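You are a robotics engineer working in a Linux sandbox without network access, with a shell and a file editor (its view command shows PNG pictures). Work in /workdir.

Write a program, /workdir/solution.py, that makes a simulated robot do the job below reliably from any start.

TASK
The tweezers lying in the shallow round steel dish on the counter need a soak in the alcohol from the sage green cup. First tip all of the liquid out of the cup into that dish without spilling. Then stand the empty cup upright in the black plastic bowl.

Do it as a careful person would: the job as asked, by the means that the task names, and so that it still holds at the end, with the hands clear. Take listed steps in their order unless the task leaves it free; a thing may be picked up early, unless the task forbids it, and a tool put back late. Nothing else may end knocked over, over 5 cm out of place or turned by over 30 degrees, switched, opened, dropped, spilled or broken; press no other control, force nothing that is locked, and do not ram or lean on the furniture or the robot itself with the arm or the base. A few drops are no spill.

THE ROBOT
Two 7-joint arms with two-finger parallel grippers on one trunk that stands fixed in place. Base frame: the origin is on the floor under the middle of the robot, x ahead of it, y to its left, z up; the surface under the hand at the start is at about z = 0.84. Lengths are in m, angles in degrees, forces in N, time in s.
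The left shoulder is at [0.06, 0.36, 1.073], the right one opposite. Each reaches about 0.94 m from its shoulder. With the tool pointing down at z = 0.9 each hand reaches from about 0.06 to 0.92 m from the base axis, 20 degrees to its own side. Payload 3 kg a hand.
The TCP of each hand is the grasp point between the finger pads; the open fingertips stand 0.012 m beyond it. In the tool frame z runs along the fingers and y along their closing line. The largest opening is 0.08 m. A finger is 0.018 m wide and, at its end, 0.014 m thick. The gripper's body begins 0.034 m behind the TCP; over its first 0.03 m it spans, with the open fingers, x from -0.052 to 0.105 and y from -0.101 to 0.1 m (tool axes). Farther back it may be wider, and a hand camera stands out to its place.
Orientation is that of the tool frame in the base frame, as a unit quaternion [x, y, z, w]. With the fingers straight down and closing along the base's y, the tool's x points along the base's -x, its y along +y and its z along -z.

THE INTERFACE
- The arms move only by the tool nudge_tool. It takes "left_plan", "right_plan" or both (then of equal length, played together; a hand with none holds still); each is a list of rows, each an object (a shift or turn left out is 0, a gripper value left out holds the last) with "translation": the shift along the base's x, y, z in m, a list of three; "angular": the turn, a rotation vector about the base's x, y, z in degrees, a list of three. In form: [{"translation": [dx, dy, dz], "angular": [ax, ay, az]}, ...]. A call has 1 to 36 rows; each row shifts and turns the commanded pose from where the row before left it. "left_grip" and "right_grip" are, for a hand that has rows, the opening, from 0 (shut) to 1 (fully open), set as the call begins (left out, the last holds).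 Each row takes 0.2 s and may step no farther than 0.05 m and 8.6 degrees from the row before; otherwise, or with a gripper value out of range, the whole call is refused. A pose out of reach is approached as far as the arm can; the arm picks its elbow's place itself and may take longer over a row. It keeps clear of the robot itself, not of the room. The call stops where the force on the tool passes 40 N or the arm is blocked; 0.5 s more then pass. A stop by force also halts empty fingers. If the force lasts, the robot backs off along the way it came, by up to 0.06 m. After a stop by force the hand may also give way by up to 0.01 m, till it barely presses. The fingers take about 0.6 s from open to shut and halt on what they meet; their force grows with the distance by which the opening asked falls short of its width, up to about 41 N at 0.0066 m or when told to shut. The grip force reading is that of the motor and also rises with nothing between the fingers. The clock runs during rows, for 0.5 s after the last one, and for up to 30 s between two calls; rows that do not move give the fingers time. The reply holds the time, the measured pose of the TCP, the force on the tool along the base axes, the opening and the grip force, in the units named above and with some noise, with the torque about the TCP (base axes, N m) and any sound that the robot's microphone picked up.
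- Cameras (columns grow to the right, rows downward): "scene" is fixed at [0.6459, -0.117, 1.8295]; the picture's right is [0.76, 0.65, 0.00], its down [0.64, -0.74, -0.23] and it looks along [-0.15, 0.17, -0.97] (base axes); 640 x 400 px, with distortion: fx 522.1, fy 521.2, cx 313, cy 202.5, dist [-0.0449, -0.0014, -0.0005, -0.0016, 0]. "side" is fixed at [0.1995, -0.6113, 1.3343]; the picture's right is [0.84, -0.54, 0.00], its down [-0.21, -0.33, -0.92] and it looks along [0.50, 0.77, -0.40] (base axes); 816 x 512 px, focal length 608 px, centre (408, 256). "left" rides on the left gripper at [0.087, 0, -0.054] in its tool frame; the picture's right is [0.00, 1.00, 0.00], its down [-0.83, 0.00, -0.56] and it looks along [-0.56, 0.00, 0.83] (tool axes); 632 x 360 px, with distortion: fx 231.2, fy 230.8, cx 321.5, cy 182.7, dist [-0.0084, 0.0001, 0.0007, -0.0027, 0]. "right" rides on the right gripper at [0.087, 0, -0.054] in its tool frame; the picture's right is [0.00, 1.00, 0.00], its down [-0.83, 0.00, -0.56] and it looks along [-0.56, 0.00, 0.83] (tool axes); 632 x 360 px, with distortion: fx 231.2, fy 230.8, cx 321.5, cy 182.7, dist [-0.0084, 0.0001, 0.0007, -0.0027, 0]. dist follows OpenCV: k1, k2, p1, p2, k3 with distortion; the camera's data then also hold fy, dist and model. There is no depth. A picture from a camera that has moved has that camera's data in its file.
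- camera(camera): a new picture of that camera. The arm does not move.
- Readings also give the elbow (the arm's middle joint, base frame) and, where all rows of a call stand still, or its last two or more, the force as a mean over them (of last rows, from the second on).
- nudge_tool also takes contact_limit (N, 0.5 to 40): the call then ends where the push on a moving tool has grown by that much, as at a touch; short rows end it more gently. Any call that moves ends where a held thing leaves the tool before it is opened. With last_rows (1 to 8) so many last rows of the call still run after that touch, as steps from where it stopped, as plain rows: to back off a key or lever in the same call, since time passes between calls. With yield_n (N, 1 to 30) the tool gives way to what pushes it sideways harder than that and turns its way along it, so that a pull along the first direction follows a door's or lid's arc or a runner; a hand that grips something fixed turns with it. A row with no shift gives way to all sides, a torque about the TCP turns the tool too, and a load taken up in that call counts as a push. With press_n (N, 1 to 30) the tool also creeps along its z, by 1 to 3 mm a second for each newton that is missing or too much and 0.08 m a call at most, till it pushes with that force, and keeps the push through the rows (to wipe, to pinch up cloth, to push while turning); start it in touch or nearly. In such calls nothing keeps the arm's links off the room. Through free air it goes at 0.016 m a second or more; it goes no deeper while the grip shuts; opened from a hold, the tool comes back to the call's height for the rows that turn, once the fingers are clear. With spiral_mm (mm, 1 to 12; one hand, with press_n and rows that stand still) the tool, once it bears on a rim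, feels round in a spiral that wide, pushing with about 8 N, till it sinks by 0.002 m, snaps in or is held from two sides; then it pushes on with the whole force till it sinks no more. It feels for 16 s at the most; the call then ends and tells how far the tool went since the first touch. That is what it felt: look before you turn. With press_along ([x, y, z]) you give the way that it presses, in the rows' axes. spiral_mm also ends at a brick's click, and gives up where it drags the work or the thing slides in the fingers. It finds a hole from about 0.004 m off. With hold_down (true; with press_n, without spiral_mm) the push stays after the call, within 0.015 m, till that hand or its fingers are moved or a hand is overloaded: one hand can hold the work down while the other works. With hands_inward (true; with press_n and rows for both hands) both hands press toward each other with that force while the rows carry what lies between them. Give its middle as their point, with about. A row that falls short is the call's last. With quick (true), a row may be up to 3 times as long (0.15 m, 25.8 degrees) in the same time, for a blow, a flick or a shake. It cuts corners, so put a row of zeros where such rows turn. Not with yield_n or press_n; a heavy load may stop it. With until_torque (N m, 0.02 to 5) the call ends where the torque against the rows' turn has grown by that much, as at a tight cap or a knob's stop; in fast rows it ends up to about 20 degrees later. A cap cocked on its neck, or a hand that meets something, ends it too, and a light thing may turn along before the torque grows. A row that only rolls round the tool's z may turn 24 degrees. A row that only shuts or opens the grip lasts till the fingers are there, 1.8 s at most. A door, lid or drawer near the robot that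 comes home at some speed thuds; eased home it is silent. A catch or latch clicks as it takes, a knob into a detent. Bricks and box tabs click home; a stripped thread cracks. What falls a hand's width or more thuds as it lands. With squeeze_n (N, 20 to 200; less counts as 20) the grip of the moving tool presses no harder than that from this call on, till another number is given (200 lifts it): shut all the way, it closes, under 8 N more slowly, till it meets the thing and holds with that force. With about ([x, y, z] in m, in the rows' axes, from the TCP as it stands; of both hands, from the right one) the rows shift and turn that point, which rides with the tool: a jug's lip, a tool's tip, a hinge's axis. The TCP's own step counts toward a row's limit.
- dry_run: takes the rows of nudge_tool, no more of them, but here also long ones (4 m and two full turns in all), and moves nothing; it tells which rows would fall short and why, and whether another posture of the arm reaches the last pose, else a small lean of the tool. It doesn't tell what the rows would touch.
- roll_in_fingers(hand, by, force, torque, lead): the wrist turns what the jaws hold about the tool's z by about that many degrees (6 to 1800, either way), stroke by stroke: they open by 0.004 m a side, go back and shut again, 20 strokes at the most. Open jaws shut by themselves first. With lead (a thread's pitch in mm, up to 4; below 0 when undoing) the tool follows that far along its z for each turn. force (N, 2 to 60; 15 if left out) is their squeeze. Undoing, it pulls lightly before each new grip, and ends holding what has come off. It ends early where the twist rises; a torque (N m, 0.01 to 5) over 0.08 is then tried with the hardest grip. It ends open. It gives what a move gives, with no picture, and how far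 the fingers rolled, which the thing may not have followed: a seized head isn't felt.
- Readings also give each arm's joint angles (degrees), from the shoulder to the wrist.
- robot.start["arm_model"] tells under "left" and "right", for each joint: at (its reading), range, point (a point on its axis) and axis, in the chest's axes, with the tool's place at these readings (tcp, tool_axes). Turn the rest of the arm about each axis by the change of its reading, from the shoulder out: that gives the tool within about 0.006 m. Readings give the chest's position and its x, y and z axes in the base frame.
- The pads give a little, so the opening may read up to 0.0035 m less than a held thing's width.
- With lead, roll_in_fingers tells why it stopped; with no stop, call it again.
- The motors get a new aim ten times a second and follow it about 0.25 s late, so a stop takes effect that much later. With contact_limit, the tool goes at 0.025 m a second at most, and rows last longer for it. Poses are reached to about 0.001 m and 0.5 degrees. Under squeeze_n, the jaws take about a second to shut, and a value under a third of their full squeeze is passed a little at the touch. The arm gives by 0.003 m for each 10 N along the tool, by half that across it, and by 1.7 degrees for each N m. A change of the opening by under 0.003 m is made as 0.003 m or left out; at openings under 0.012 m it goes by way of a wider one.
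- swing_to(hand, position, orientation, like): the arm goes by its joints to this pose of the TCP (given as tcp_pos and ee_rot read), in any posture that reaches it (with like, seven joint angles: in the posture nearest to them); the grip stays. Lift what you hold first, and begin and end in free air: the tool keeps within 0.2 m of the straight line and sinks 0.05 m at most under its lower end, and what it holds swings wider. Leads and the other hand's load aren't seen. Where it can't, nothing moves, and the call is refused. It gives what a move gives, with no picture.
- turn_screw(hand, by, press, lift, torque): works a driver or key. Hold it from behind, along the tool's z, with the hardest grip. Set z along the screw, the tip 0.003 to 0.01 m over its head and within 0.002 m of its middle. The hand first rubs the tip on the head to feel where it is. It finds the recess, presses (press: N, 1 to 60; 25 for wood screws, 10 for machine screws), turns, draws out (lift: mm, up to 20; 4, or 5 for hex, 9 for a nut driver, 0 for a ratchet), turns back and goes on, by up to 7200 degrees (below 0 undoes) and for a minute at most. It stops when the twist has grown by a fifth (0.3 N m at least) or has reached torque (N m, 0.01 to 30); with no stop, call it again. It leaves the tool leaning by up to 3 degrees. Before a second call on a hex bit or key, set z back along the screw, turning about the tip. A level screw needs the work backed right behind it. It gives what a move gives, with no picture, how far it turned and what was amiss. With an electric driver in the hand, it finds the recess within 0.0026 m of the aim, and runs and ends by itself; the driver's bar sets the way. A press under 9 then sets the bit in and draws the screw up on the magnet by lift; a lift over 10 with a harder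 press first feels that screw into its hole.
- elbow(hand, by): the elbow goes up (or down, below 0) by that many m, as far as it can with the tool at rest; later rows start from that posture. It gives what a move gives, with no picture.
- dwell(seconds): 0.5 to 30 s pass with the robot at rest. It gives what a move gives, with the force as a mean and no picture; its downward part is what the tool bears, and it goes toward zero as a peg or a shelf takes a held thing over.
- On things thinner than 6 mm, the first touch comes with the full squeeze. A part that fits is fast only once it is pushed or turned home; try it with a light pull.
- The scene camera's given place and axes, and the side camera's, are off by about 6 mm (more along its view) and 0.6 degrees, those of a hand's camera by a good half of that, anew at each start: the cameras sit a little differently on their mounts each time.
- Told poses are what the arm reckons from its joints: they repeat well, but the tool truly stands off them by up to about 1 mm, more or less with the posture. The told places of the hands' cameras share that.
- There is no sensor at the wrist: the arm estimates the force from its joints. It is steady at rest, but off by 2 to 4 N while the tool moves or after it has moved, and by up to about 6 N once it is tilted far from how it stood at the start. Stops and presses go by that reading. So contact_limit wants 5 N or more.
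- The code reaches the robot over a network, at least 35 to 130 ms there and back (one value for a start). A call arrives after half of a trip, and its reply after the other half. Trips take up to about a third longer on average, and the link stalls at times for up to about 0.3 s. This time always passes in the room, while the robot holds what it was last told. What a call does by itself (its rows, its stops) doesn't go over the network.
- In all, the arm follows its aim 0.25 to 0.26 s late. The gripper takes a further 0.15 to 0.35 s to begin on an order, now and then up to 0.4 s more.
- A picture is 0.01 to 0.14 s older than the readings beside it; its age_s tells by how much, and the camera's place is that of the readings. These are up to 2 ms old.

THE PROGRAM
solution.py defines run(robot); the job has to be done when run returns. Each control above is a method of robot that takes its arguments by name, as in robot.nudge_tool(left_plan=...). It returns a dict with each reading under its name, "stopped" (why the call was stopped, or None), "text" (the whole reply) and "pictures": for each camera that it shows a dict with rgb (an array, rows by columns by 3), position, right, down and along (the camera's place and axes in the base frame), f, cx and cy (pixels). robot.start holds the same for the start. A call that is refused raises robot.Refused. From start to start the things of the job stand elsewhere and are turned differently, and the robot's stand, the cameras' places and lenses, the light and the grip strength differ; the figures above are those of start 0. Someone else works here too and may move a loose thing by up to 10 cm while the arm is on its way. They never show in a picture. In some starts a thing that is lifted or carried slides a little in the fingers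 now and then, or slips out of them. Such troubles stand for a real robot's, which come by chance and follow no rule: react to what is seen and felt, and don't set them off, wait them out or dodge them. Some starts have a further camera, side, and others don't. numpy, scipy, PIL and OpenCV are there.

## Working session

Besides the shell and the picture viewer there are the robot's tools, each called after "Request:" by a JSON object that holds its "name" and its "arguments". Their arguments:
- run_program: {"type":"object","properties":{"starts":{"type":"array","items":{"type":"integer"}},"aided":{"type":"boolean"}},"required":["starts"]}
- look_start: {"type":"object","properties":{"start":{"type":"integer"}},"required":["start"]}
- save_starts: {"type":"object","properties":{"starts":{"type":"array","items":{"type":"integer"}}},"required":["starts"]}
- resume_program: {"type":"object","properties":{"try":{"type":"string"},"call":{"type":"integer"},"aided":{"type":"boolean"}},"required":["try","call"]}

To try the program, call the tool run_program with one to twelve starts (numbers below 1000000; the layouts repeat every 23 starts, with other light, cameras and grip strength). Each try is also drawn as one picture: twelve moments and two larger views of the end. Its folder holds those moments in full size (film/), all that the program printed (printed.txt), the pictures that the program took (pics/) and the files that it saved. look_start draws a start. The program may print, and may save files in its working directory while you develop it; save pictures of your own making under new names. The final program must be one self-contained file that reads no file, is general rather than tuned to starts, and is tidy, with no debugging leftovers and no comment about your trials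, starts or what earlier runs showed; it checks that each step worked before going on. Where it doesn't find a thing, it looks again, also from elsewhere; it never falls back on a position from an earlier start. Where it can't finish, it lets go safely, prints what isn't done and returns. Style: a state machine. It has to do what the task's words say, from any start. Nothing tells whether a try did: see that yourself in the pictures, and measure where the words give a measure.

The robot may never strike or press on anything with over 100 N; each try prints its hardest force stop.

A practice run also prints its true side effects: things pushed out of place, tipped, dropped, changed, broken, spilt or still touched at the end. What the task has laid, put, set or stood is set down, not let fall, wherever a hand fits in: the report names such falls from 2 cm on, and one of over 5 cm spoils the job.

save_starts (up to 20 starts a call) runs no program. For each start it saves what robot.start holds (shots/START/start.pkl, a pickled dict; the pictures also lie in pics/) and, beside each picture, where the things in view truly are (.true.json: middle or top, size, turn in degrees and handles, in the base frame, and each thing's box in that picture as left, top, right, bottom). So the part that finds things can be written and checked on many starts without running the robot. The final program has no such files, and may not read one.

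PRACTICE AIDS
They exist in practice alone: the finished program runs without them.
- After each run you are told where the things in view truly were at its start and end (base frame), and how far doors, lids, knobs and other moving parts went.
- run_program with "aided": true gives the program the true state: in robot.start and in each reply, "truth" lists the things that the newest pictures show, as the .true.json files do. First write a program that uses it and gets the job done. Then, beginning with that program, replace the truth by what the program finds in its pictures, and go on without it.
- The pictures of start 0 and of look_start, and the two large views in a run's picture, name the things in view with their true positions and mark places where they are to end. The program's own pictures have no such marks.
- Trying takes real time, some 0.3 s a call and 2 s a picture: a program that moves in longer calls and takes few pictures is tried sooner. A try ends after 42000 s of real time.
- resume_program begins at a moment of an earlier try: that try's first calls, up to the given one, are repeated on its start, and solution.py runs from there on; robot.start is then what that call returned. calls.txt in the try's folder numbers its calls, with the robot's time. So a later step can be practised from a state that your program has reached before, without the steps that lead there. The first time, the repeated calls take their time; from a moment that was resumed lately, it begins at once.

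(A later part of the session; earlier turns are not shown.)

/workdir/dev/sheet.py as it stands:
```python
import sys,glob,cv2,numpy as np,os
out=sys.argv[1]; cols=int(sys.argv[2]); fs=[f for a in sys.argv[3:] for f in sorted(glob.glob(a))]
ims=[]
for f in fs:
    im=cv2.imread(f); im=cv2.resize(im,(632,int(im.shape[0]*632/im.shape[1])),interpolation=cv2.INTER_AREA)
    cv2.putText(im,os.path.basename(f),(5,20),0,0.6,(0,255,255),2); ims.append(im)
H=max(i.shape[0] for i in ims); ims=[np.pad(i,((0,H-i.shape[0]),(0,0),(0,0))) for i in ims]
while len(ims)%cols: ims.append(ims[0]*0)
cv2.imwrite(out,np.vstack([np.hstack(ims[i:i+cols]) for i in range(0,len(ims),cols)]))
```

View /workdir/runs/005_start1/film.png

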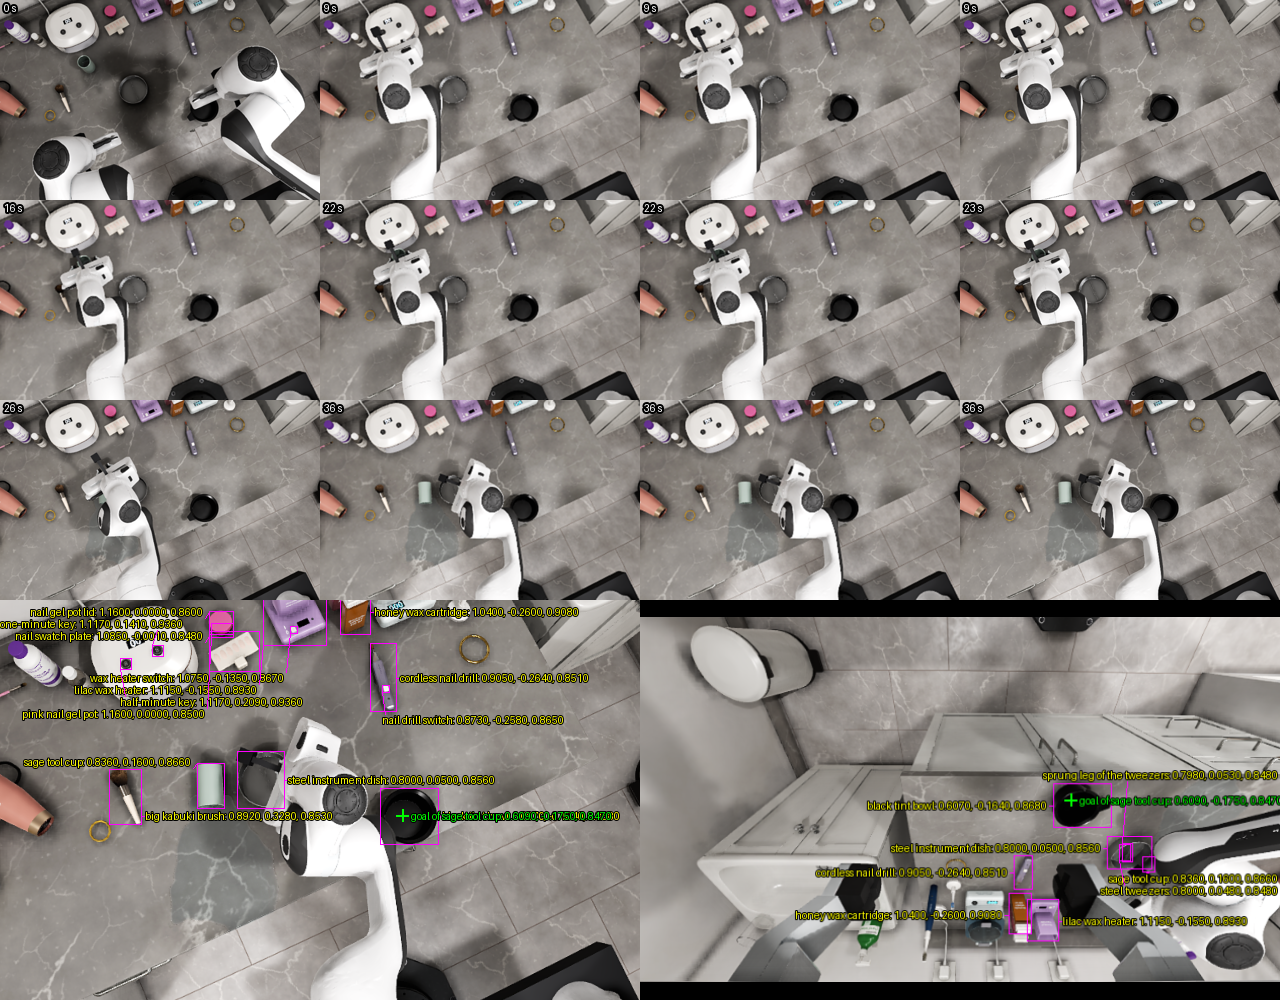

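```bash
cd /workdir; cat runs/005_start1/calls.txt; python3 dev/sheet.py dev/a.png 3 'runs/005_start1/pics/0[0-5][0-9]_left.png'; ls runs/005_start1 runs/005_start1/film
```

```text
1 3.8 s nudge_tool
2 8.6 s swing_to
3 8.7 s camera
4 8.8 s camera
5 8.9 s camera
6 10.5 s nudge_tool
7 10.5 s camera
8 12.1 s nudge_tool
9 12.2 s camera
10 15.9 s nudge_tool
11 16.0 s camera
12 18.2 s nudge_tool
13 18.3 s camera
14 19.8 s nudge_tool
15 19.9 s camera
16 22.2 s nudge_tool
17 22.3 s camera
18 22.6 s camera
19 22.9 s dry_run
20 25.5 s nudge_tool
21 25.6 s camera
22 25.7 s camera
23 30.7 s nudge_tool
24 35.6 s nudge_tool
25 35.7 s camera
runs/005_start1:
calls.txt
film
film.png
log.pkl
pics
printed.txt
solution.py

runs/005_start1/film:
00_0s.png
01_9s.png
02_9s.png
03_9s.png
04_16s.png
05_22s.png
06_22s.png
07_23s.png
08_26s.png
09_36s.png
10_36s.png
11_36s.png
```

View /workdir/dev/a.png

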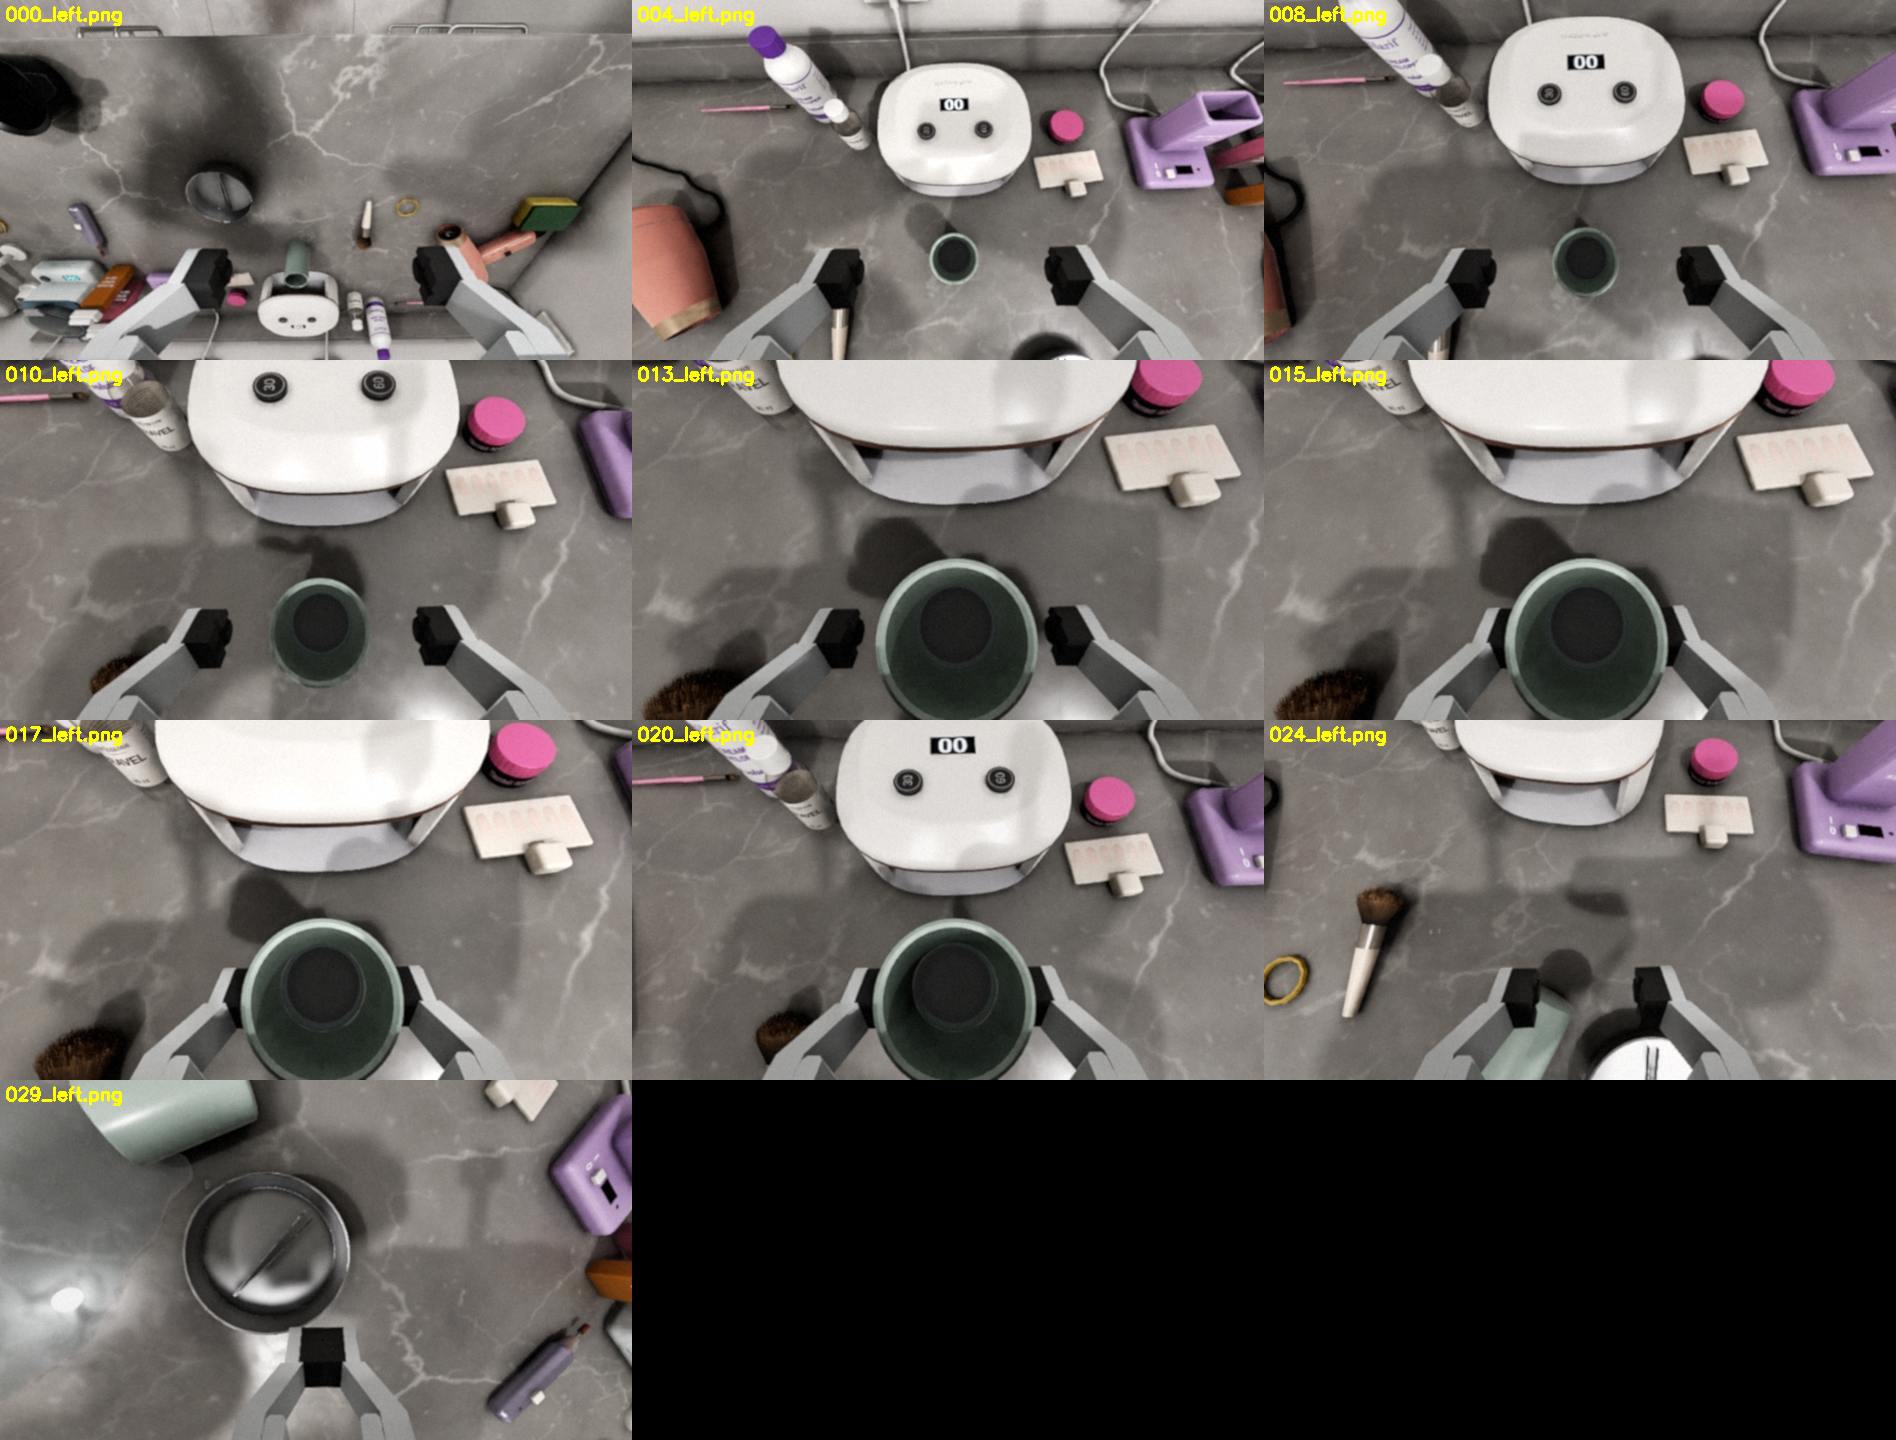

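```bash
cd /workdir/dev; cat > tail_slip.py <<'E'
def run(robot):
    for i in range(40):
        r=robot.nudge_tool(left_plan=[{'translation':[-0.003,-0.0024,0]}]*2)
        if i%2==0 or r['stopped']: pass
        c=robot.camera(camera='left')
        t=[t for t in c['truth'] if t['name']=='sage tool cup'][0]
        R=Rotation.from_quat(r['left_ee_rot']).as_matrix()
        print(r['time'],r['stopped'],r['left_tcp_pos'],r['left_finger_gap'],r['left_grasp_force'],((np.array(t['centre'])-r['left_tcp_pos'])*1000).round(1),t['tilt'],t['foot_top_z'])
        if r['stopped'] or i>26: break
E
cat part_head.py part_arm.py tail_slip.py > ../solution.py
```

```text
(no output)
```

Request:
{"name": "resume_program", "arguments": {"try": "005_start1", "call": 19, "aided": true}}

```text
start 1: the program ran to its end; ended at 33 s after 18 calls; force stops 0; side effects: tool cup tipped; spilled 42 ml or g; something was spilt; picture: runs/006_start1/film.png
truly, at the start (base frame, m): sage tool cup middle [0.972, 0.181, 0.882], turned 148.0 degrees; steel instrument dish middle [0.8, 0.05, 0.856], turned 0.0 degrees; black tint bowl middle [0.607, -0.164, 0.868], turned 100.0 degrees; sprung leg of the tweezers middle [0.798, 0.053, 0.848], turned to 0.0 degrees (shut 0.0, open 5.0); steel tweezers middle [0.8, 0.048, 0.848], turned 0.0 degrees; nail drill switch middle [0.873, -0.258, 0.865], slid to 0.0 (shut 0.0, open 0.012); yellow hair tie middle [0.85, 0.41, 0.842], turned 0.0 degrees; big kabuki brush middle [0.892, 0.328, 0.853], turned -90.0 degrees; cordless nail drill middle [0.905, -0.264, 0.851], turned -100.0 degrees
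truly, at the end (base frame, m): sage tool cup middle [0.902, 0.203, 0.866], turned -164.0 degrees; steel instrument dish middle [0.8, 0.05, 0.856], turned 0.0 degrees; black tint bowl middle [0.607, -0.164, 0.868], turned 100.0 degrees; sprung leg of the tweezers middle [0.798, 0.053, 0.848], turned to 0.0 degrees (shut 0.0, open 5.0); steel tweezers middle [0.8, 0.048, 0.848], turned 0.0 degrees; one-minute key middle [1.117, 0.141, 0.936], slid to -0.0 (shut 0.0, open 0.002); half-minute key middle [1.117, 0.209, 0.936], slid to -0.0 (shut 0.0, open 0.002); big kabuki brush middle [0.892, 0.329, 0.853], turned -90.0 degrees; white nail lamp middle [1.145, 0.175, 0.887], turned -90.0 degrees; nail swatch plate middle [1.085, -0.001, 0.848], turned -84.0 degrees; empty travel bottle cap middle [1.15, 0.32, 0.933], turned -90.0 degrees; nail gel pot lid middle [1.16, 0.0, 0.86], turned -90.0 degrees; pink nail gel pot middle [1.16, 0.0, 0.85], turned -90.0 degrees; empty travel bottle middle [1.15, 0.32, 0.888], turned -90.0 degrees; yellow hair tie middle [0.85, 0.41, 0.842], turned 0.0 degrees; wax heater switch middle [1.075, -0.135, 0.867], slid to 0.0 (shut 0.0, open 0.012)
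truly, parts that move: sprung leg of the tweezers turns from 0 (shut) to 5 (open) degrees: 0 at the start, 0 to 0 on the way, 0 at the end; nail drill switch slides from 0 (shut) to 12 (open) mm: 0 at the start, 0 to 0 on the way, 0 at the end; half-minute key slides from 0 (shut) to 2 (open) mm: -0 at the start, -0 to -0 on the way, -0 at the end; one-minute key slides from 0 (shut) to 2 (open) mm: -0 at the start, -0 to -0 on the way, -0 at the end; wax heater switch slides from 0 (shut) to 12 (open) mm: 0 at the start, 0 to 0 on the way, 0 at the end
23.8 None [0.9655, 0.1764, 0.9797] 0.0512 32.0 [  3.5  -1.4 -25.7] 0 [0.911, 0.997]
24.9 None [0.9595, 0.1712, 0.98] 0.0512 31.7 [  3.5  -0.2 -26. ] 0 [0.911, 0.997]
25.9 None [0.9532, 0.1657, 0.9798] 0.0512 32.0 [  3.8  -0.7 -25.8] 0 [0.911, 0.997]
27.0 None [0.9479, 0.1618, 0.9803] 0.0512 32.1 [  3.1  -0.8 -26.3] 0 [0.912, 0.997]
28.0 None [0.9411, 0.157, 0.9798] 0.0512 31.9 [  2.9  -1.  -25.8] 0 [0.912, 0.997]
29.1 None [0.9347, 0.1515, 0.9808] 0.0512 31.7 [  3.3  -0.5 -25.8] 0 [0.912, 0.997]
30.1 None [0.9296, 0.1474, 0.9803] 0.0512 32.0 [  3.4  -0.4 -26.3] 0 [0.912, 0.997]
31.4 None [0.9235, 0.142, 0.9799] 0.0512 32.5 [  3.5  -1.  -25.9] 0 [0.912, 0.997]
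32.6 stopped in row 2 (left hand): the held thing left the tool; the commanded pose is now the measured one [0.9167, 0.1378, 0.9802] 0.0412 0.0 [ -14.7   65.2 -114.2] 90 [0.829, 0.903]
```

```bash
cd /workdir; ls; ls dev runs; cat dev/part_head.py dev/part_arm.py
```

```text
dev
pics
runs
shots
solution.py
start0
dev:
a.png
b.png
common.py
hand.png
hand.py
hand2.py
k1.py
k2.py
k3.py
kin.py
m_left.png
m_scene.png
m_side.png
mont.py
p1.py
part_arm.py
part_head.py
reach.py
sheet.py
tab.py
tail_collect.py
tail_slip.py

runs:
003_start0
004_start0
005_start0
005_start1
005_start12
005_start21
006_start1
"""Tip the sage cup's liquid into the steel dish, then stand the cup in the black bowl.

The three things are found as round bodies of known size in the pictures. One hand takes
the cup just under its rim, with the hand camera looking into it, tips it about its lip
low over the dish and sets it down in the bowl. A state machine runs the steps; each one
looks before it acts and checks its result.
"""

from collections import namedtuple

import cv2
import numpy as np
from scipy.spatial.transform import Rotation

UP = np.array([0.0, 0.0, 1.0])
COUNTER = 0.84

# Radii of rim and foot, height, height of the inner floor, radius with any handle.
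Shape = namedtuple("Shape", "name rim foot height floor extent")
CUP = Shape("cup", 0.026, 0.026, 0.085, 0.005, 0.026)
DISH = Shape("dish", 0.0565, 0.0555, 0.032, 0.004, 0.058)
BOWL = Shape("bowl", 0.0545, 0.042, 0.057, 0.007, 0.082)

Pose = namedtuple("Pose", "p R")


# ---------------------------------------------------------------- geometry

def unit(v):
    return v / np.linalg.norm(v)


def distance(a, b):
    return np.linalg.norm(np.subtract(a, b), axis=-1)


def turn(vector):
    """Rotation matrix of a rotation vector in radians."""
    return cv2.Rodrigues(np.asarray(vector, float))[0]


def turn_between(start, end):
    """Rotation vector, in base axes, that takes one orientation to another."""
    return Rotation.from_matrix(end @ start.T).as_rotvec()


def blend(a, b, share):
    return Pose(a.p + share * (b.p - a.p), turn(share * turn_between(a.R, b.R)) @ a.R)


def line(a, b, steps=6):
    return [blend(a, b, share) for share in np.linspace(0, 1, steps + 1)[1:]]


def raised(pose, by):
    return Pose(pose.p + by * UP, pose.R)


def orientation(up_in_tool, heading):
    """The tool's orientation with this tool direction upright and its z on this heading."""
    ahead = unit(UP - up_in_tool[2] * up_in_tool)
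    level = np.array([np.cos(heading), np.sin(heading), 0.0])
    in_base = np.column_stack([level, np.cross(UP, level), UP])
    return in_base @ np.array([ahead, np.cross(up_in_tool, ahead), up_in_tool])


def lattice(*spans):
    return np.stack(np.meshgrid(*(np.linspace(*s) for s in spans)), -1).reshape(-1, len(spans))


# ---------------------------------------------------------------- arms

class Arm:
    """One arm: its kinematics, for judging paths, and its moves."""

    ROW_TIME = 0.2
    MAX_ROWS = 36

    def __init__(self, robot, side):
        self.robot, self.side = robot, side
        self.outward = 1 if side == "left" else -1
        self.reading = robot.start
        model = robot.start["arm_model"][side]
        chest = np.array(robot.start["chest position"])
        self.model_joints = np.radians(model["at"])
        self.model_pose = Pose(np.array(model["tcp"]) + chest, self.pose.R)
        self.limits = np.radians(model["range"]).T
        self.pivots = np.array(model["point"]) + chest
        self.axes = np.array([unit(np.array(axis)) for axis in model["axis"]])
        self.shoulder = self.pivots[0]

    @property
    def pose(self):
        return Pose(np.array(self.reading[f"{self.side}_tcp_pos"]),
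                    Rotation.from_quat(self.reading[f"{self.side}_ee_rot"]).as_matrix())

    @property
    def joints(self):
        return np.radians(self.reading[f"{self.side}_joint angles"])

    @property
    def gap(self):
        return self.reading[f"{self.side}_finger_gap"]

    def headings(self, spot):
        """Headings of the tool worth trying at a spot, about the line from the shoulder."""
        dx, dy = spot - self.shoulder[:2]
        return np.arctan2(dy, dx) + self.outward * np.radians([60, 45, 30, 20, 10, 0, -10, -25])

    def forward(self, joints):
        """The tool's pose, the Jacobian and the wrist's centre at these joint angles."""
        R, shift, pivots, axes = np.eye(3), np.zeros(3), [], []
        for pivot, axis, angle in zip(self.pivots, self.axes, joints - self.model_joints):
            pivots.append(R @ pivot + shift)
            axes.append(R @ axis)
            R = R @ turn(axis * angle)
            shift = pivots[-1] - R @ pivot
        tcp = R @ self.model_pose.p + shift
        jacobian = np.hstack([np.cross(axes, tcp - np.array(pivots)), axes]).T
        return Pose(tcp, R @ self.model_pose.R), jacobian, pivots[4]

    def solve(self, joints, pose, rounds=10):
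        """Least change of the joints that reaches a pose, and by how much it falls short."""
        for _ in range(rounds):
            now, jacobian, _ = self.forward(joints)
            error = np.r_[pose.p - now.p, turn_between(now.R, pose.R)]
            if np.abs(error).max() < 3e-4:
                break
            step = jacobian.T @ np.linalg.solve(jacobian @ jacobian.T + 3e-5 * np.eye(6), error)
            joints = np.clip(joints + step * min(1.0, 0.3 / np.abs(step).max()), *self.limits)
        return joints, max(np.linalg.norm(error[:3]), 0.1 * np.linalg.norm(error[3:]))

    def postures(self, pose):
        """Elbow-up postures for a pose, the wrist beside or under the hand."""
        dx, dy = pose.p[:2] - self.shoulder[:2]
        swivel = -self.outward * np.degrees(np.arctan2(dy, dx))
        seeds = ([swivel, 25, 10, 110, -85, 30, -70], [swivel, 55, 5, 65, -15, 15, -165])
        found = (self.solve(np.radians(seed), pose, rounds=40) for seed in seeds)
        return [joints for joints, short in found if short < 0.001]

    def strain(self, joints, path):
        """How near a path comes to joint ends, singular postures and things on the counter
        with the wrist (infinite if out of reach), and the joints at its end."""
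        worst = 0.0
        for pose in path:
            joints, short = self.solve(joints, pose)
            if short > 0.0015:
                return np.inf, joints
            _, jacobian, wrist = self.forward(joints)
            slack = min((joints - self.limits[0]).min(), (self.limits[1] - joints).min())
            agility = np.linalg.svd(jacobian, compute_uv=False)[-1]
            worst = max(worst, max(0.0, 1 - slack / 0.5) ** 2 + max(0.0, 1 - agility / 0.14) ** 2
                        + max(0.0, COUNTER + 0.135 - wrist[2]) / 0.02)
        return worst, joints

    def rows(self, start, path):
        return [{"translation": (b.p - a.p).tolist(),
                 "angular": np.degrees(turn_between(a.R, b.R)).tolist()}
                for a, b in zip([start] + path, path)]

    def can_follow(self, path):
        reply = self.robot.dry_run(**{f"{self.side}_plan": self.rows(self.pose, path)})
        return "fall short" not in reply["text"]

    def follow(self, path, speed=0.15, turn_speed=35, **options):
        """Go along a path, easing in and out of each call. Returns why it stopped, or None."""
        path = [self.pose] + list(path)
        legs = [max(distance(a.p, b.p) / speed, 1e-6,
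                    np.degrees(np.linalg.norm(turn_between(a.R, b.R))) / turn_speed)
                for a, b in zip(path, path[1:])]
        clock = np.r_[0, np.cumsum(legs)]
        needed = 2 + int(1.5 * clock[-1] / self.ROW_TIME)
        calls = -(-needed // self.MAX_ROWS)
        share = np.linspace(0, 1, -(-needed // calls) + 1)[1:]
        for call in range(calls):
            times = (call + share ** 2 * (3 - 2 * share)) / calls * clock[-1]
            marks = np.interp(times, clock, np.arange(len(path)))
            starts = np.minimum(marks.astype(int), len(legs) - 1)
            poses = [blend(path[i], path[i + 1], mark - i) for i, mark in zip(starts, marks)]
            stopped = self.nudge(self.rows(self.pose, poses), **options)
            if stopped:
                return stopped
        return None

    def nudge(self, rows, **options):
        self.reading = self.robot.nudge_tool(**{f"{self.side}_plan": rows}, **options)
        return self.reading["stopped"]

    def move(self, pose, **options):
        return self.follow([pose], **options)

    def swing(self, pose, joints):
        """Go to a pose by the joints. Returns whether the robot did."""
        try:
            self.reading = self.robot.swing_to(
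                hand=self.side, position=pose.p.tolist(), like=np.degrees(joints).tolist(),
                orientation=Rotation.from_matrix(pose.R).as_quat().tolist())
        except self.robot.Refused:
            return False
        return not self.reading["stopped"]

    def set_fingers(self, opening):
        self.nudge([{}] * 5, **{f"{self.side}_grip": opening})

    def wait(self, seconds):
        self.reading = self.robot.dwell(seconds=seconds)


# ---------------------------------------------------------------- paths

# Points on the hand in tool axes: palm, back, the box under it, camera, fingers.
HAND_POINTS = np.vstack([
    lattice((-0.022, 0.022, 2), (-0.102, 0.102, 11), (-0.034, -0.034, 1)),
    lattice((-0.033, 0.033, 2), (-0.104, 0.104, 11), (-0.1, -0.1, 1)),
    lattice((-0.052, -0.052, 1), (-0.02, 0.02, 3), (-0.085, -0.045, 3)),
    lattice((0.07, 0.106, 3), (-0.014, 0.014, 2), (-0.075, -0.038, 3)),
    lattice((-0.009, 0.009, 2), (-0.04, 0.04, 2), (0.012, 0.012, 1)),
    lattice((-0.011, 0.011, 2), (-0.054, 0.054, 2), (-0.02, -0.02, 1))])

CARRY_HEIGHT = BOWL.height + 0.015
POUR_TILTS = np.arange(0, 111, 5)


class Grip:
    """How the cup sits in the hand: the middle of its rim and its axis, in tool axes."""

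    def __init__(self, rim, axis):
        self.rim, self.axis = rim, axis
        self.ahead = unit(UP - axis[2] * axis)
        self.left = np.cross(axis, self.ahead)

    @classmethod
    def planned(cls, lean=np.radians(50), depth=0.017, short=0.002):
        """The fingers lean from the vertical and pinch the wall `depth` under the rim."""
        axis = np.array([np.sin(lean), 0.0, -np.cos(lean)])
        ahead = np.array([np.cos(lean), 0.0, np.sin(lean)])
        return cls(depth * axis + short * ahead, axis)

    def spoke(self, angle):
        return np.multiply.outer(np.cos(angle), self.ahead) + np.multiply.outer(np.sin(angle), self.left)

    def points(self):
        ring = self.rim + CUP.rim * self.spoke(np.linspace(0, 2 * np.pi, 16, endpoint=False))
        return np.vstack([ring - down * self.axis for down in np.linspace(0, CUP.height, 9)])

    def upright(self, spot, heading, foot=0.0):
        """The tool's pose with the cup upright, its foot this high over a spot of the counter."""
        R = orientation(self.axis, heading)
        return Pose(np.r_[spot, COUNTER + foot + CUP.height] - R @ self.rim, R)


def clearance(points, places):
    """Least height of base-frame points over the things, and over low clutter anywhere."""
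    ground = np.full(len(points), 0.025)
    for shape, spot in places.items():
        away = distance(points[:, :2], spot)
        top = np.interp(away, [shape.extent + 0.006, shape.extent + 0.03], [shape.height, 0])
        ground = np.maximum(ground, top)
    return (points[:, 2] - COUNTER - ground).min()


def pour_path(grip, places, heading, lip_angle, nearer):
    """Poses that tip the cup through POUR_TILTS about its lip, as low over the dish as the hand
    and the cup allow, and the lip's mean height over the dish while the liquid runs."""
    spoke = grip.spoke(lip_angle)
    lip = grip.rim + CUP.rim * spoke
    body = np.vstack([HAND_POINTS, grip.points()]) - lip
    aim = places[DISH] - nearer * np.array([np.cos(heading), np.sin(heading)])
    path, heights = [], []
    for tilt in np.radians(POUR_TILTS):
        R = orientation(np.cos(tilt) * grip.axis - np.sin(tilt) * spoke, heading)
        flow = R @ (np.sin(tilt) * grip.axis + np.cos(tilt) * spoke)
        place = np.r_[aim - 0.007 * flow[:2], 0.0]
        place[2] = 0.012 - clearance(body @ R.T + place, places)
        path.append(Pose(place - R @ lip, R))
        heights.append(place[2] - COUNTER - DISH.height)
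    return path, np.mean(np.array(heights)[(POUR_TILTS >= 45) & (POUR_TILTS <= 95)])


Plan = namedtuple("Plan", "cost heading path joints")


def ranked(plans):
    return sorted((plan for plan in plans if np.isfinite(plan.cost)), key=lambda plan: plan.cost)


def grasp_plans(arm, places, foot=0.0):
    """Ways to take the cup, best first: a look pose high over it and the way down."""
    others = {shape: spot for shape, spot in places.items() if shape is not CUP}
    plans = []
    for heading in arm.headings(places[CUP]):
        low = Grip.planned().upright(places[CUP], heading, foot)
        room = clearance(HAND_POINTS @ low.R.T + low.p, others)
        path = [raised(low, height) for height in (0.18, 0.12, 0.06, 0.0)]
        for joints in arm.postures(path[0]):
            cost, _ = arm.strain(joints, path)
            cost += max(0.0, 0.012 - room) / 0.008 + 0.08 * abs(heading)
            plans.append(Plan(cost, heading, path, joints))
    return ranked(plans)


def pour_plans(arm, start, joints, grip, places):
    """Ways to carry the cup to the dish and tip it, best first. The lip is kept between the
    fingers' tips and the cup's front; it goes round or nearer only for a far dish."""
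    for lip_angle, nearer in ((30, 0.0), (45, 0.01), (55, 0.025)):
        plans = []
        for heading in arm.headings(places[DISH]):
            path, height = pour_path(grip, places, heading, arm.outward * np.radians(lip_angle), nearer)
            cost, _ = arm.strain(joints, line(start, path[0], 3) + path[2::2])
            plans.append(Plan(cost + height / 0.04, (heading, arm.outward * np.radians(lip_angle), nearer), path, joints))
        yield from ranked(plans)


def stand_plans(arm, start, joints, grip, spot, foot):
    """Ways to carry the cup upright to a spot and lower it there, best first."""
    plans = []
    for heading in arm.headings(spot):
        path = line(start, grip.upright(spot, heading, CARRY_HEIGHT)) + [grip.upright(spot, heading, foot)]
        cost, end = arm.strain(joints, path)
        plans.append(Plan(cost + 0.1 * np.linalg.norm(turn_between(start.R, path[-1].R)), heading, path, end))
    return ranked(plans)
```

```bash
cd /workdir; cat dev/tail_collect.py dev/common.py dev/sheet.py; cat dev/tail_slip.py
```

```text
import pickle
def truth_places(T):
    T={t['name']:t for t in T}; out={}
    if 'sage tool cup' in T: out[CUP]=np.array(T['sage tool cup']['centre'][:2])
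    if 'steel instrument dish' in T: out[DISH]=np.array(T['steel instrument dish']['centre'][:2])
    if 'black tint bowl' in T:
        b=T['black tint bowl']; y=np.radians(b['yaw']); out[BOWL]=np.array(b['centre'][:2])-0.0115*np.array([np.cos(y),np.sin(y)])
    return out
def run(robot):
    arms={s:Arm(robot,s) for s in('left','right')}; P=truth_places(robot.start['truth']); log=[]; S={'arm':None}
    def save(tag,r):
        for c,p in r['pictures'].items():
            m={k:v for k,v in p.items() if k!='rgb'}; m['png']=cv2.imencode('.png',p['rgb'])[1]
            log.append(dict(tag=tag,cam=c,pic=m,truth=r['truth'],hands={s:(a.pose.p,a.pose.R,a.gap) for s,a in arms.items()},side=S['arm'] and S['arm'].side))
        pickle.dump(log,open('log.pkl','wb'))
    save('start',robot.start)
    def look(tag,*cams):
        arm=S['arm']
        for c in cams:
            r=robot.camera(camera=c); save(tag,r)
            for k,v in truth_places(r['truth']).items():
                if k is not CUP or not S.get('held'):
                    if distance(v,P[k])>0.002: print('MOVED',k.name,P[k],v)
                    P[k]=v
        t=[t for t in r['truth'] if t['name']=='sage tool cup']
        print(tag,arm.reading['time'],arm.reading['stopped'],arm.pose.p,np.degrees(arm.joints).round(),arm.gap,arm.reading[arm.side+'_wrist_force'],t and (((np.array(t[0]['centre'])-arm.pose.p)@arm.pose.R*1000).round(1),t[0]['tilt'],t[0]['foot_top_z']))
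    G=Grip.planned(); best=[]
    O=lambda:{k:v for k,v in P.items() if k is not CUP}
    for arm in arms.values():
        for g in grasp_plans(arm,P)[:1]:
            _,q=arm.strain(g.joints,g.path[:3]); pp=next(pour_plans(arm,g.path[2],q,G,O()),None); st=stand_plans(arm,g.path[2],q,G,P[BOWL],0.007)
            best.append((g.cost+(pp.cost if pp else 6)+(st[0].cost if st else 3),arm.side,g))
    _,side,g=min(best,key=lambda b:b[0]); arm=S['arm']=arms[side]; other=arms['left' if side=='right' else 'right']
    print(side,[b[0] for b in best])
    other.move(Pose(np.array([0.36,0.45*other.outward,1.3]),other.pose.R),speed=0.25)
    print('swing',arm.swing(g.path[0],g.joints),np.degrees(g.joints).round()); look('high',side,'scene',other.side)
    for i in range(3):
        c0=P[CUP]; low=G.upright(P[CUP],g.heading); arm.move(raised(low,0.11)); look('mid',side)
        if distance(c0,P[CUP])>0.002: continue
        arm.move(raised(low,0.045)); look('hover',side)
        if distance(c0,P[CUP])<0.002: break
    arm.move(low,speed=0.025,contact_limit=10); look('down',side)
    arm.set_fingers(0); S['held']=True; look('shut',side)
    arm.move(raised(low,0.012),speed=0.03); look('lift1',side)
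    arm.move(raised(low,CARRY_HEIGHT),speed=0.06); look('lift2',side,'scene')
    if arm.gap<0.04: return
    for i in range(3):
        d0=P[DISH]
        for pp in pour_plans(arm,arm.pose,arm.joints,G,O()):
            top=Pose(np.r_[pp.path[0].p[:2],arm.pose.p[2]],pp.path[0].R)
            ok=arm.can_follow([top]+pp.path); print('pour plan',pp.cost,pp.heading,ok)
            if ok: break
        arm.move(top,speed=0.08,turn_speed=20); look('over',side,'scene')
        if distance(d0,P[DISH])<0.002: break
    if arm.gap<0.04: return
    for a,b in ((0,6),(6,10),(10,15),(15,23)):
        arm.follow(pp.path[a:b],speed=0.04,turn_speed=16); look(f'pour{POUR_TILTS[b-1]}',side)
        if arm.gap<0.04: return
    arm.wait(1.5); look('held',side)
    arm.follow(pp.path[::-1]+[top],speed=0.1,turn_speed=35); look('back',side)
    for i in range(3):
        b0=P[BOWL]
        for st in stand_plans(arm,arm.pose,arm.joints,G,P[BOWL],BOWL.floor):
            ok=arm.can_follow(st.path); print('stand plan',st.cost,st.heading,ok)
            if ok: break
        short=G.upright(P[BOWL]-0.09*np.array([np.cos(st.heading),np.sin(st.heading)]),st.heading,CARRY_HEIGHT)
        arm.move(short); look('short',side,'scene')
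        if arm.gap<0.04: return
        if distance(b0,P[BOWL])>0.002: continue
        arm.move(st.path[-2]); look('overbowl',side,'scene')
        if distance(b0,P[BOWL])<0.002: break
    arm.move(raised(st.path[-1],0.012),speed=0.06); look('inbowl',side)
    arm.move(raised(st.path[-1],-0.008),speed=0.012,contact_limit=6); look('touch',side)
    arm.set_fingers(0.85); S['held']=False; look('open',side)
    arm.move(raised(arm.pose,0.14),speed=0.1); look('end',side,'scene')
import json,pickle,glob,os,numpy as np,cv2
from scipy.spatial.transform import Rotation as Rot
def load(s):
    d=pickle.load(open(f'/workdir/shots/{s}/start.pkl','rb'))
    T={}
    for f in glob.glob(f'/workdir/shots/{s}/pics/*.true.json'):
        for t in json.load(open(f))['things']: T[t['name']]=t
    return d,T
def project(c,P):
    P=np.asarray(P,float)-c['position']
    x=P@c['right'];y=P@c['down'];z=P@c['along']
    x=x/z;y=y/z
    if 'dist' in c:
        k1,k2,p1,p2,k3=c['dist'];r=x*x+y*y;g=1+r*(k1+r*(k2+r*k3))
        x,y=x*g+2*p1*x*y+p2*(r+2*x*x),y*g+p1*(r+2*y*y)+2*p2*x*y
    return np.stack([c['f']*x+c['cx'],c.get('fy',c['f'])*y+c['cy']],-1)
import sys,glob,cv2,numpy as np,os
out=sys.argv[1]; cols=int(sys.argv[2]); fs=[f for a in sys.argv[3:] for f in sorted(glob.glob(a))]
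ims=[]
for f in fs:
    im=cv2.imread(f); im=cv2.resize(im,(632,int(im.shape[0]*632/im.shape[1])),interpolation=cv2.INTER_AREA)
    cv2.putText(im,os.path.basename(f),(5,20),0,0.6,(0,255,255),2); ims.append(im)
H=max(i.shape[0] for i in ims); ims=[np.pad(i,((0,H-i.shape[0]),(0,0),(0,0))) for i in ims]
while len(ims)%cols: ims.append(ims[0]*0)
cv2.imwrite(out,np.vstack([np.hstack(ims[i:i+cols]) for i in range(0,len(ims),cols)]))
def run(robot):
    for i in range(40):
        r=robot.nudge_tool(left_plan=[{'translation':[-0.003,-0.0024,0]}]*2)
        if i%2==0 or r['stopped']: pass
        c=robot.camera(camera='left')
        t=[t for t in c['truth'] if t['name']=='sage tool cup'][0]
        R=Rotation.from_quat(r['left_ee_rot']).as_matrix()
        print(r['time'],r['stopped'],r['left_tcp_pos'],r['left_finger_gap'],r['left_grasp_force'],((np.array(t['centre'])-r['left_tcp_pos'])*1000).round(1),t['tilt'],t['foot_top_z'])
        if r['stopped'] or i>26: break
```

```bash
cd /workdir; ls runs/006_start1 runs/006_start1/* | head -80; cat runs/006_start1/printed.txt; cat runs/005_start1/printed.txt; cat runs/005_start1/calls.txt
```

```text
runs/006_start1/calls.txt
runs/006_start1/film.png
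runs/006_start1/printed.txt
runs/006_start1/solution.py

runs/006_start1:
calls.txt
film
film.png
pics
printed.txt
solution.py

runs/006_start1/film:
00_0s.png
01_0s.png
02_9s.png
03_9s.png
04_16s.png
05_16s.png
06_22s.png
07_22s.png
08_28s.png
09_28s.png
10_33s.png
11_33s.png

runs/006_start1/pics:
025_left.json
025_left.png
027_left.json
027_left.png
029_left.json
029_left.png
031_left.json
031_left.png
034_left.json
034_left.png
036_left.json
036_left.png
038_left.json
038_left.png
040_left.json
040_left.png
042_left.json
042_left.png
23.8 None [0.9655, 0.1764, 0.9797] 0.0512 32.0 [  3.5  -1.4 -25.7] 0 [0.911, 0.997]
24.9 None [0.9595, 0.1712, 0.98] 0.0512 31.7 [  3.5  -0.2 -26. ] 0 [0.911, 0.997]
25.9 None [0.9532, 0.1657, 0.9798] 0.0512 32.0 [  3.8  -0.7 -25.8] 0 [0.911, 0.997]
27.0 None [0.9479, 0.1618, 0.9803] 0.0512 32.1 [  3.1  -0.8 -26.3] 0 [0.912, 0.997]
28.0 None [0.9411, 0.157, 0.9798] 0.0512 31.9 [  2.9  -1.  -25.8] 0 [0.912, 0.997]
29.1 None [0.9347, 0.1515, 0.9808] 0.0512 31.7 [  3.3  -0.5 -25.8] 0 [0.912, 0.997]
30.1 None [0.9296, 0.1474, 0.9803] 0.0512 32.0 [  3.4  -0.4 -26.3] 0 [0.912, 0.997]
31.4 None [0.9235, 0.142, 0.9799] 0.0512 32.5 [  3.5  -1.  -25.9] 0 [0.912, 0.997]
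32.6 stopped in row 2 (left hand): the held thing left the tool; the commanded pose is now the measured one [0.9167, 0.1378, 0.9802] 0.0412 0.0 [ -14.7   65.2 -114.2] 90 [0.829, 0.903]
left [np.float64(2.206478853642043)]
swing True [  12.   66.   -2.   32.  -13.   34. -161.]
high 8.6 None [0.9704 0.1816 1.0877] [  12.   66.   -1.   31.  -14.   34. -161.] 0.08 [0.4, -1.6, -0.9] (array([-156.3,    0.3,  133.7]), 0, [0.84, 0.925])
mid 10.5 None [0.9694 0.1807 1.0186] [  12.   66.   -2.   41.  -16.   24. -157.] 0.08 [-0.7, -0.1, -0.2] (array([-103.1,   -0.4,   89.7]), 0, [0.84, 0.925])
hover 12.1 None [0.9701 0.18   0.9524] [  12.   74.   -4.   37.  -17.   21. -154.] 0.08 [-1.1, -0.1, 0.8] (array([-52.8,  -1.1,  46.6]), 0, [0.84, 0.925])
down 15.9 None [0.969  0.1824 0.9087] [  16.   80.  -13.   32.   -2.   19. -160.] 0.08 [-1.5, -0.9, -1.3] (array([-18.5,   1.3,  19.5]), 0, [0.84, 0.925])
shut 18.2 None [0.969  0.1823 0.9084] [  16.   80.  -13.   32.   -2.   19. -160.] 0.0512 [-1.2, -0.8, -1.3] (array([-17.5,   0.3,  18.6]), 0, [0.84, 0.925])
lift1 19.8 None [0.9702 0.1811 0.9197] [  16.   80.  -14.   32.   -1.   20. -161.] 0.0512 [-0.8, -0.8, -4.8] (array([-17.9,   1.1,  18.7]), 0, [0.851, 0.937])
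lift2 22.2 None [0.9711 0.1801 0.9798] [  16.   71.  -13.   39.   -2.   22. -162.] 0.0512 [-0.6, -0.9, -3.2] (array([-17.3,   1. ,  19.6]), 0, [0.911, 0.997])
pour plan 1.2384705014201494 (np.float64(0.3886227100961941), np.float64(0.5235987755982988), 0.0) True
over 25.5 stopped in row 12 (left hand): the held thing left the tool; the commanded pose is now the measured one [0.8907 0.115  0.9805] [  41.   56.  -35.   74.   -4.   14. -138.] 0.0412 [-0.9, -0.3, -1.1] (array([-118.3,  -52.3,   37.5]), 90, [0.839, 0.893])
pour25 35.6 None [0.7871 0.0135 0.9568] [  57.   53.  -41.   75.   10.   42. -105.] 0.0 [-0.1, -1.3, -1.4] (array([ 85.9, -89.6, 129.2]), 90, [0.839, 0.893])
1 3.8 s nudge_tool
2 8.6 s swing_to
3 8.7 s camera
4 8.8 s camera
5 8.9 s camera
6 10.5 s nudge_tool
7 10.5 s camera
8 12.1 s nudge_tool
9 12.2 s camera
10 15.9 s nudge_tool
11 16.0 s camera
12 18.2 s nudge_tool
13 18.3 s camera
14 19.8 s nudge_tool
15 19.9 s camera
16 22.2 s nudge_tool
17 22.3 s camera
18 22.6 s camera
19 22.9 s dry_run
20 25.5 s nudge_tool
21 25.6 s camera
22 25.7 s camera
23 30.7 s nudge_tool
24 35.6 s nudge_tool
25 35.7 s camera
```

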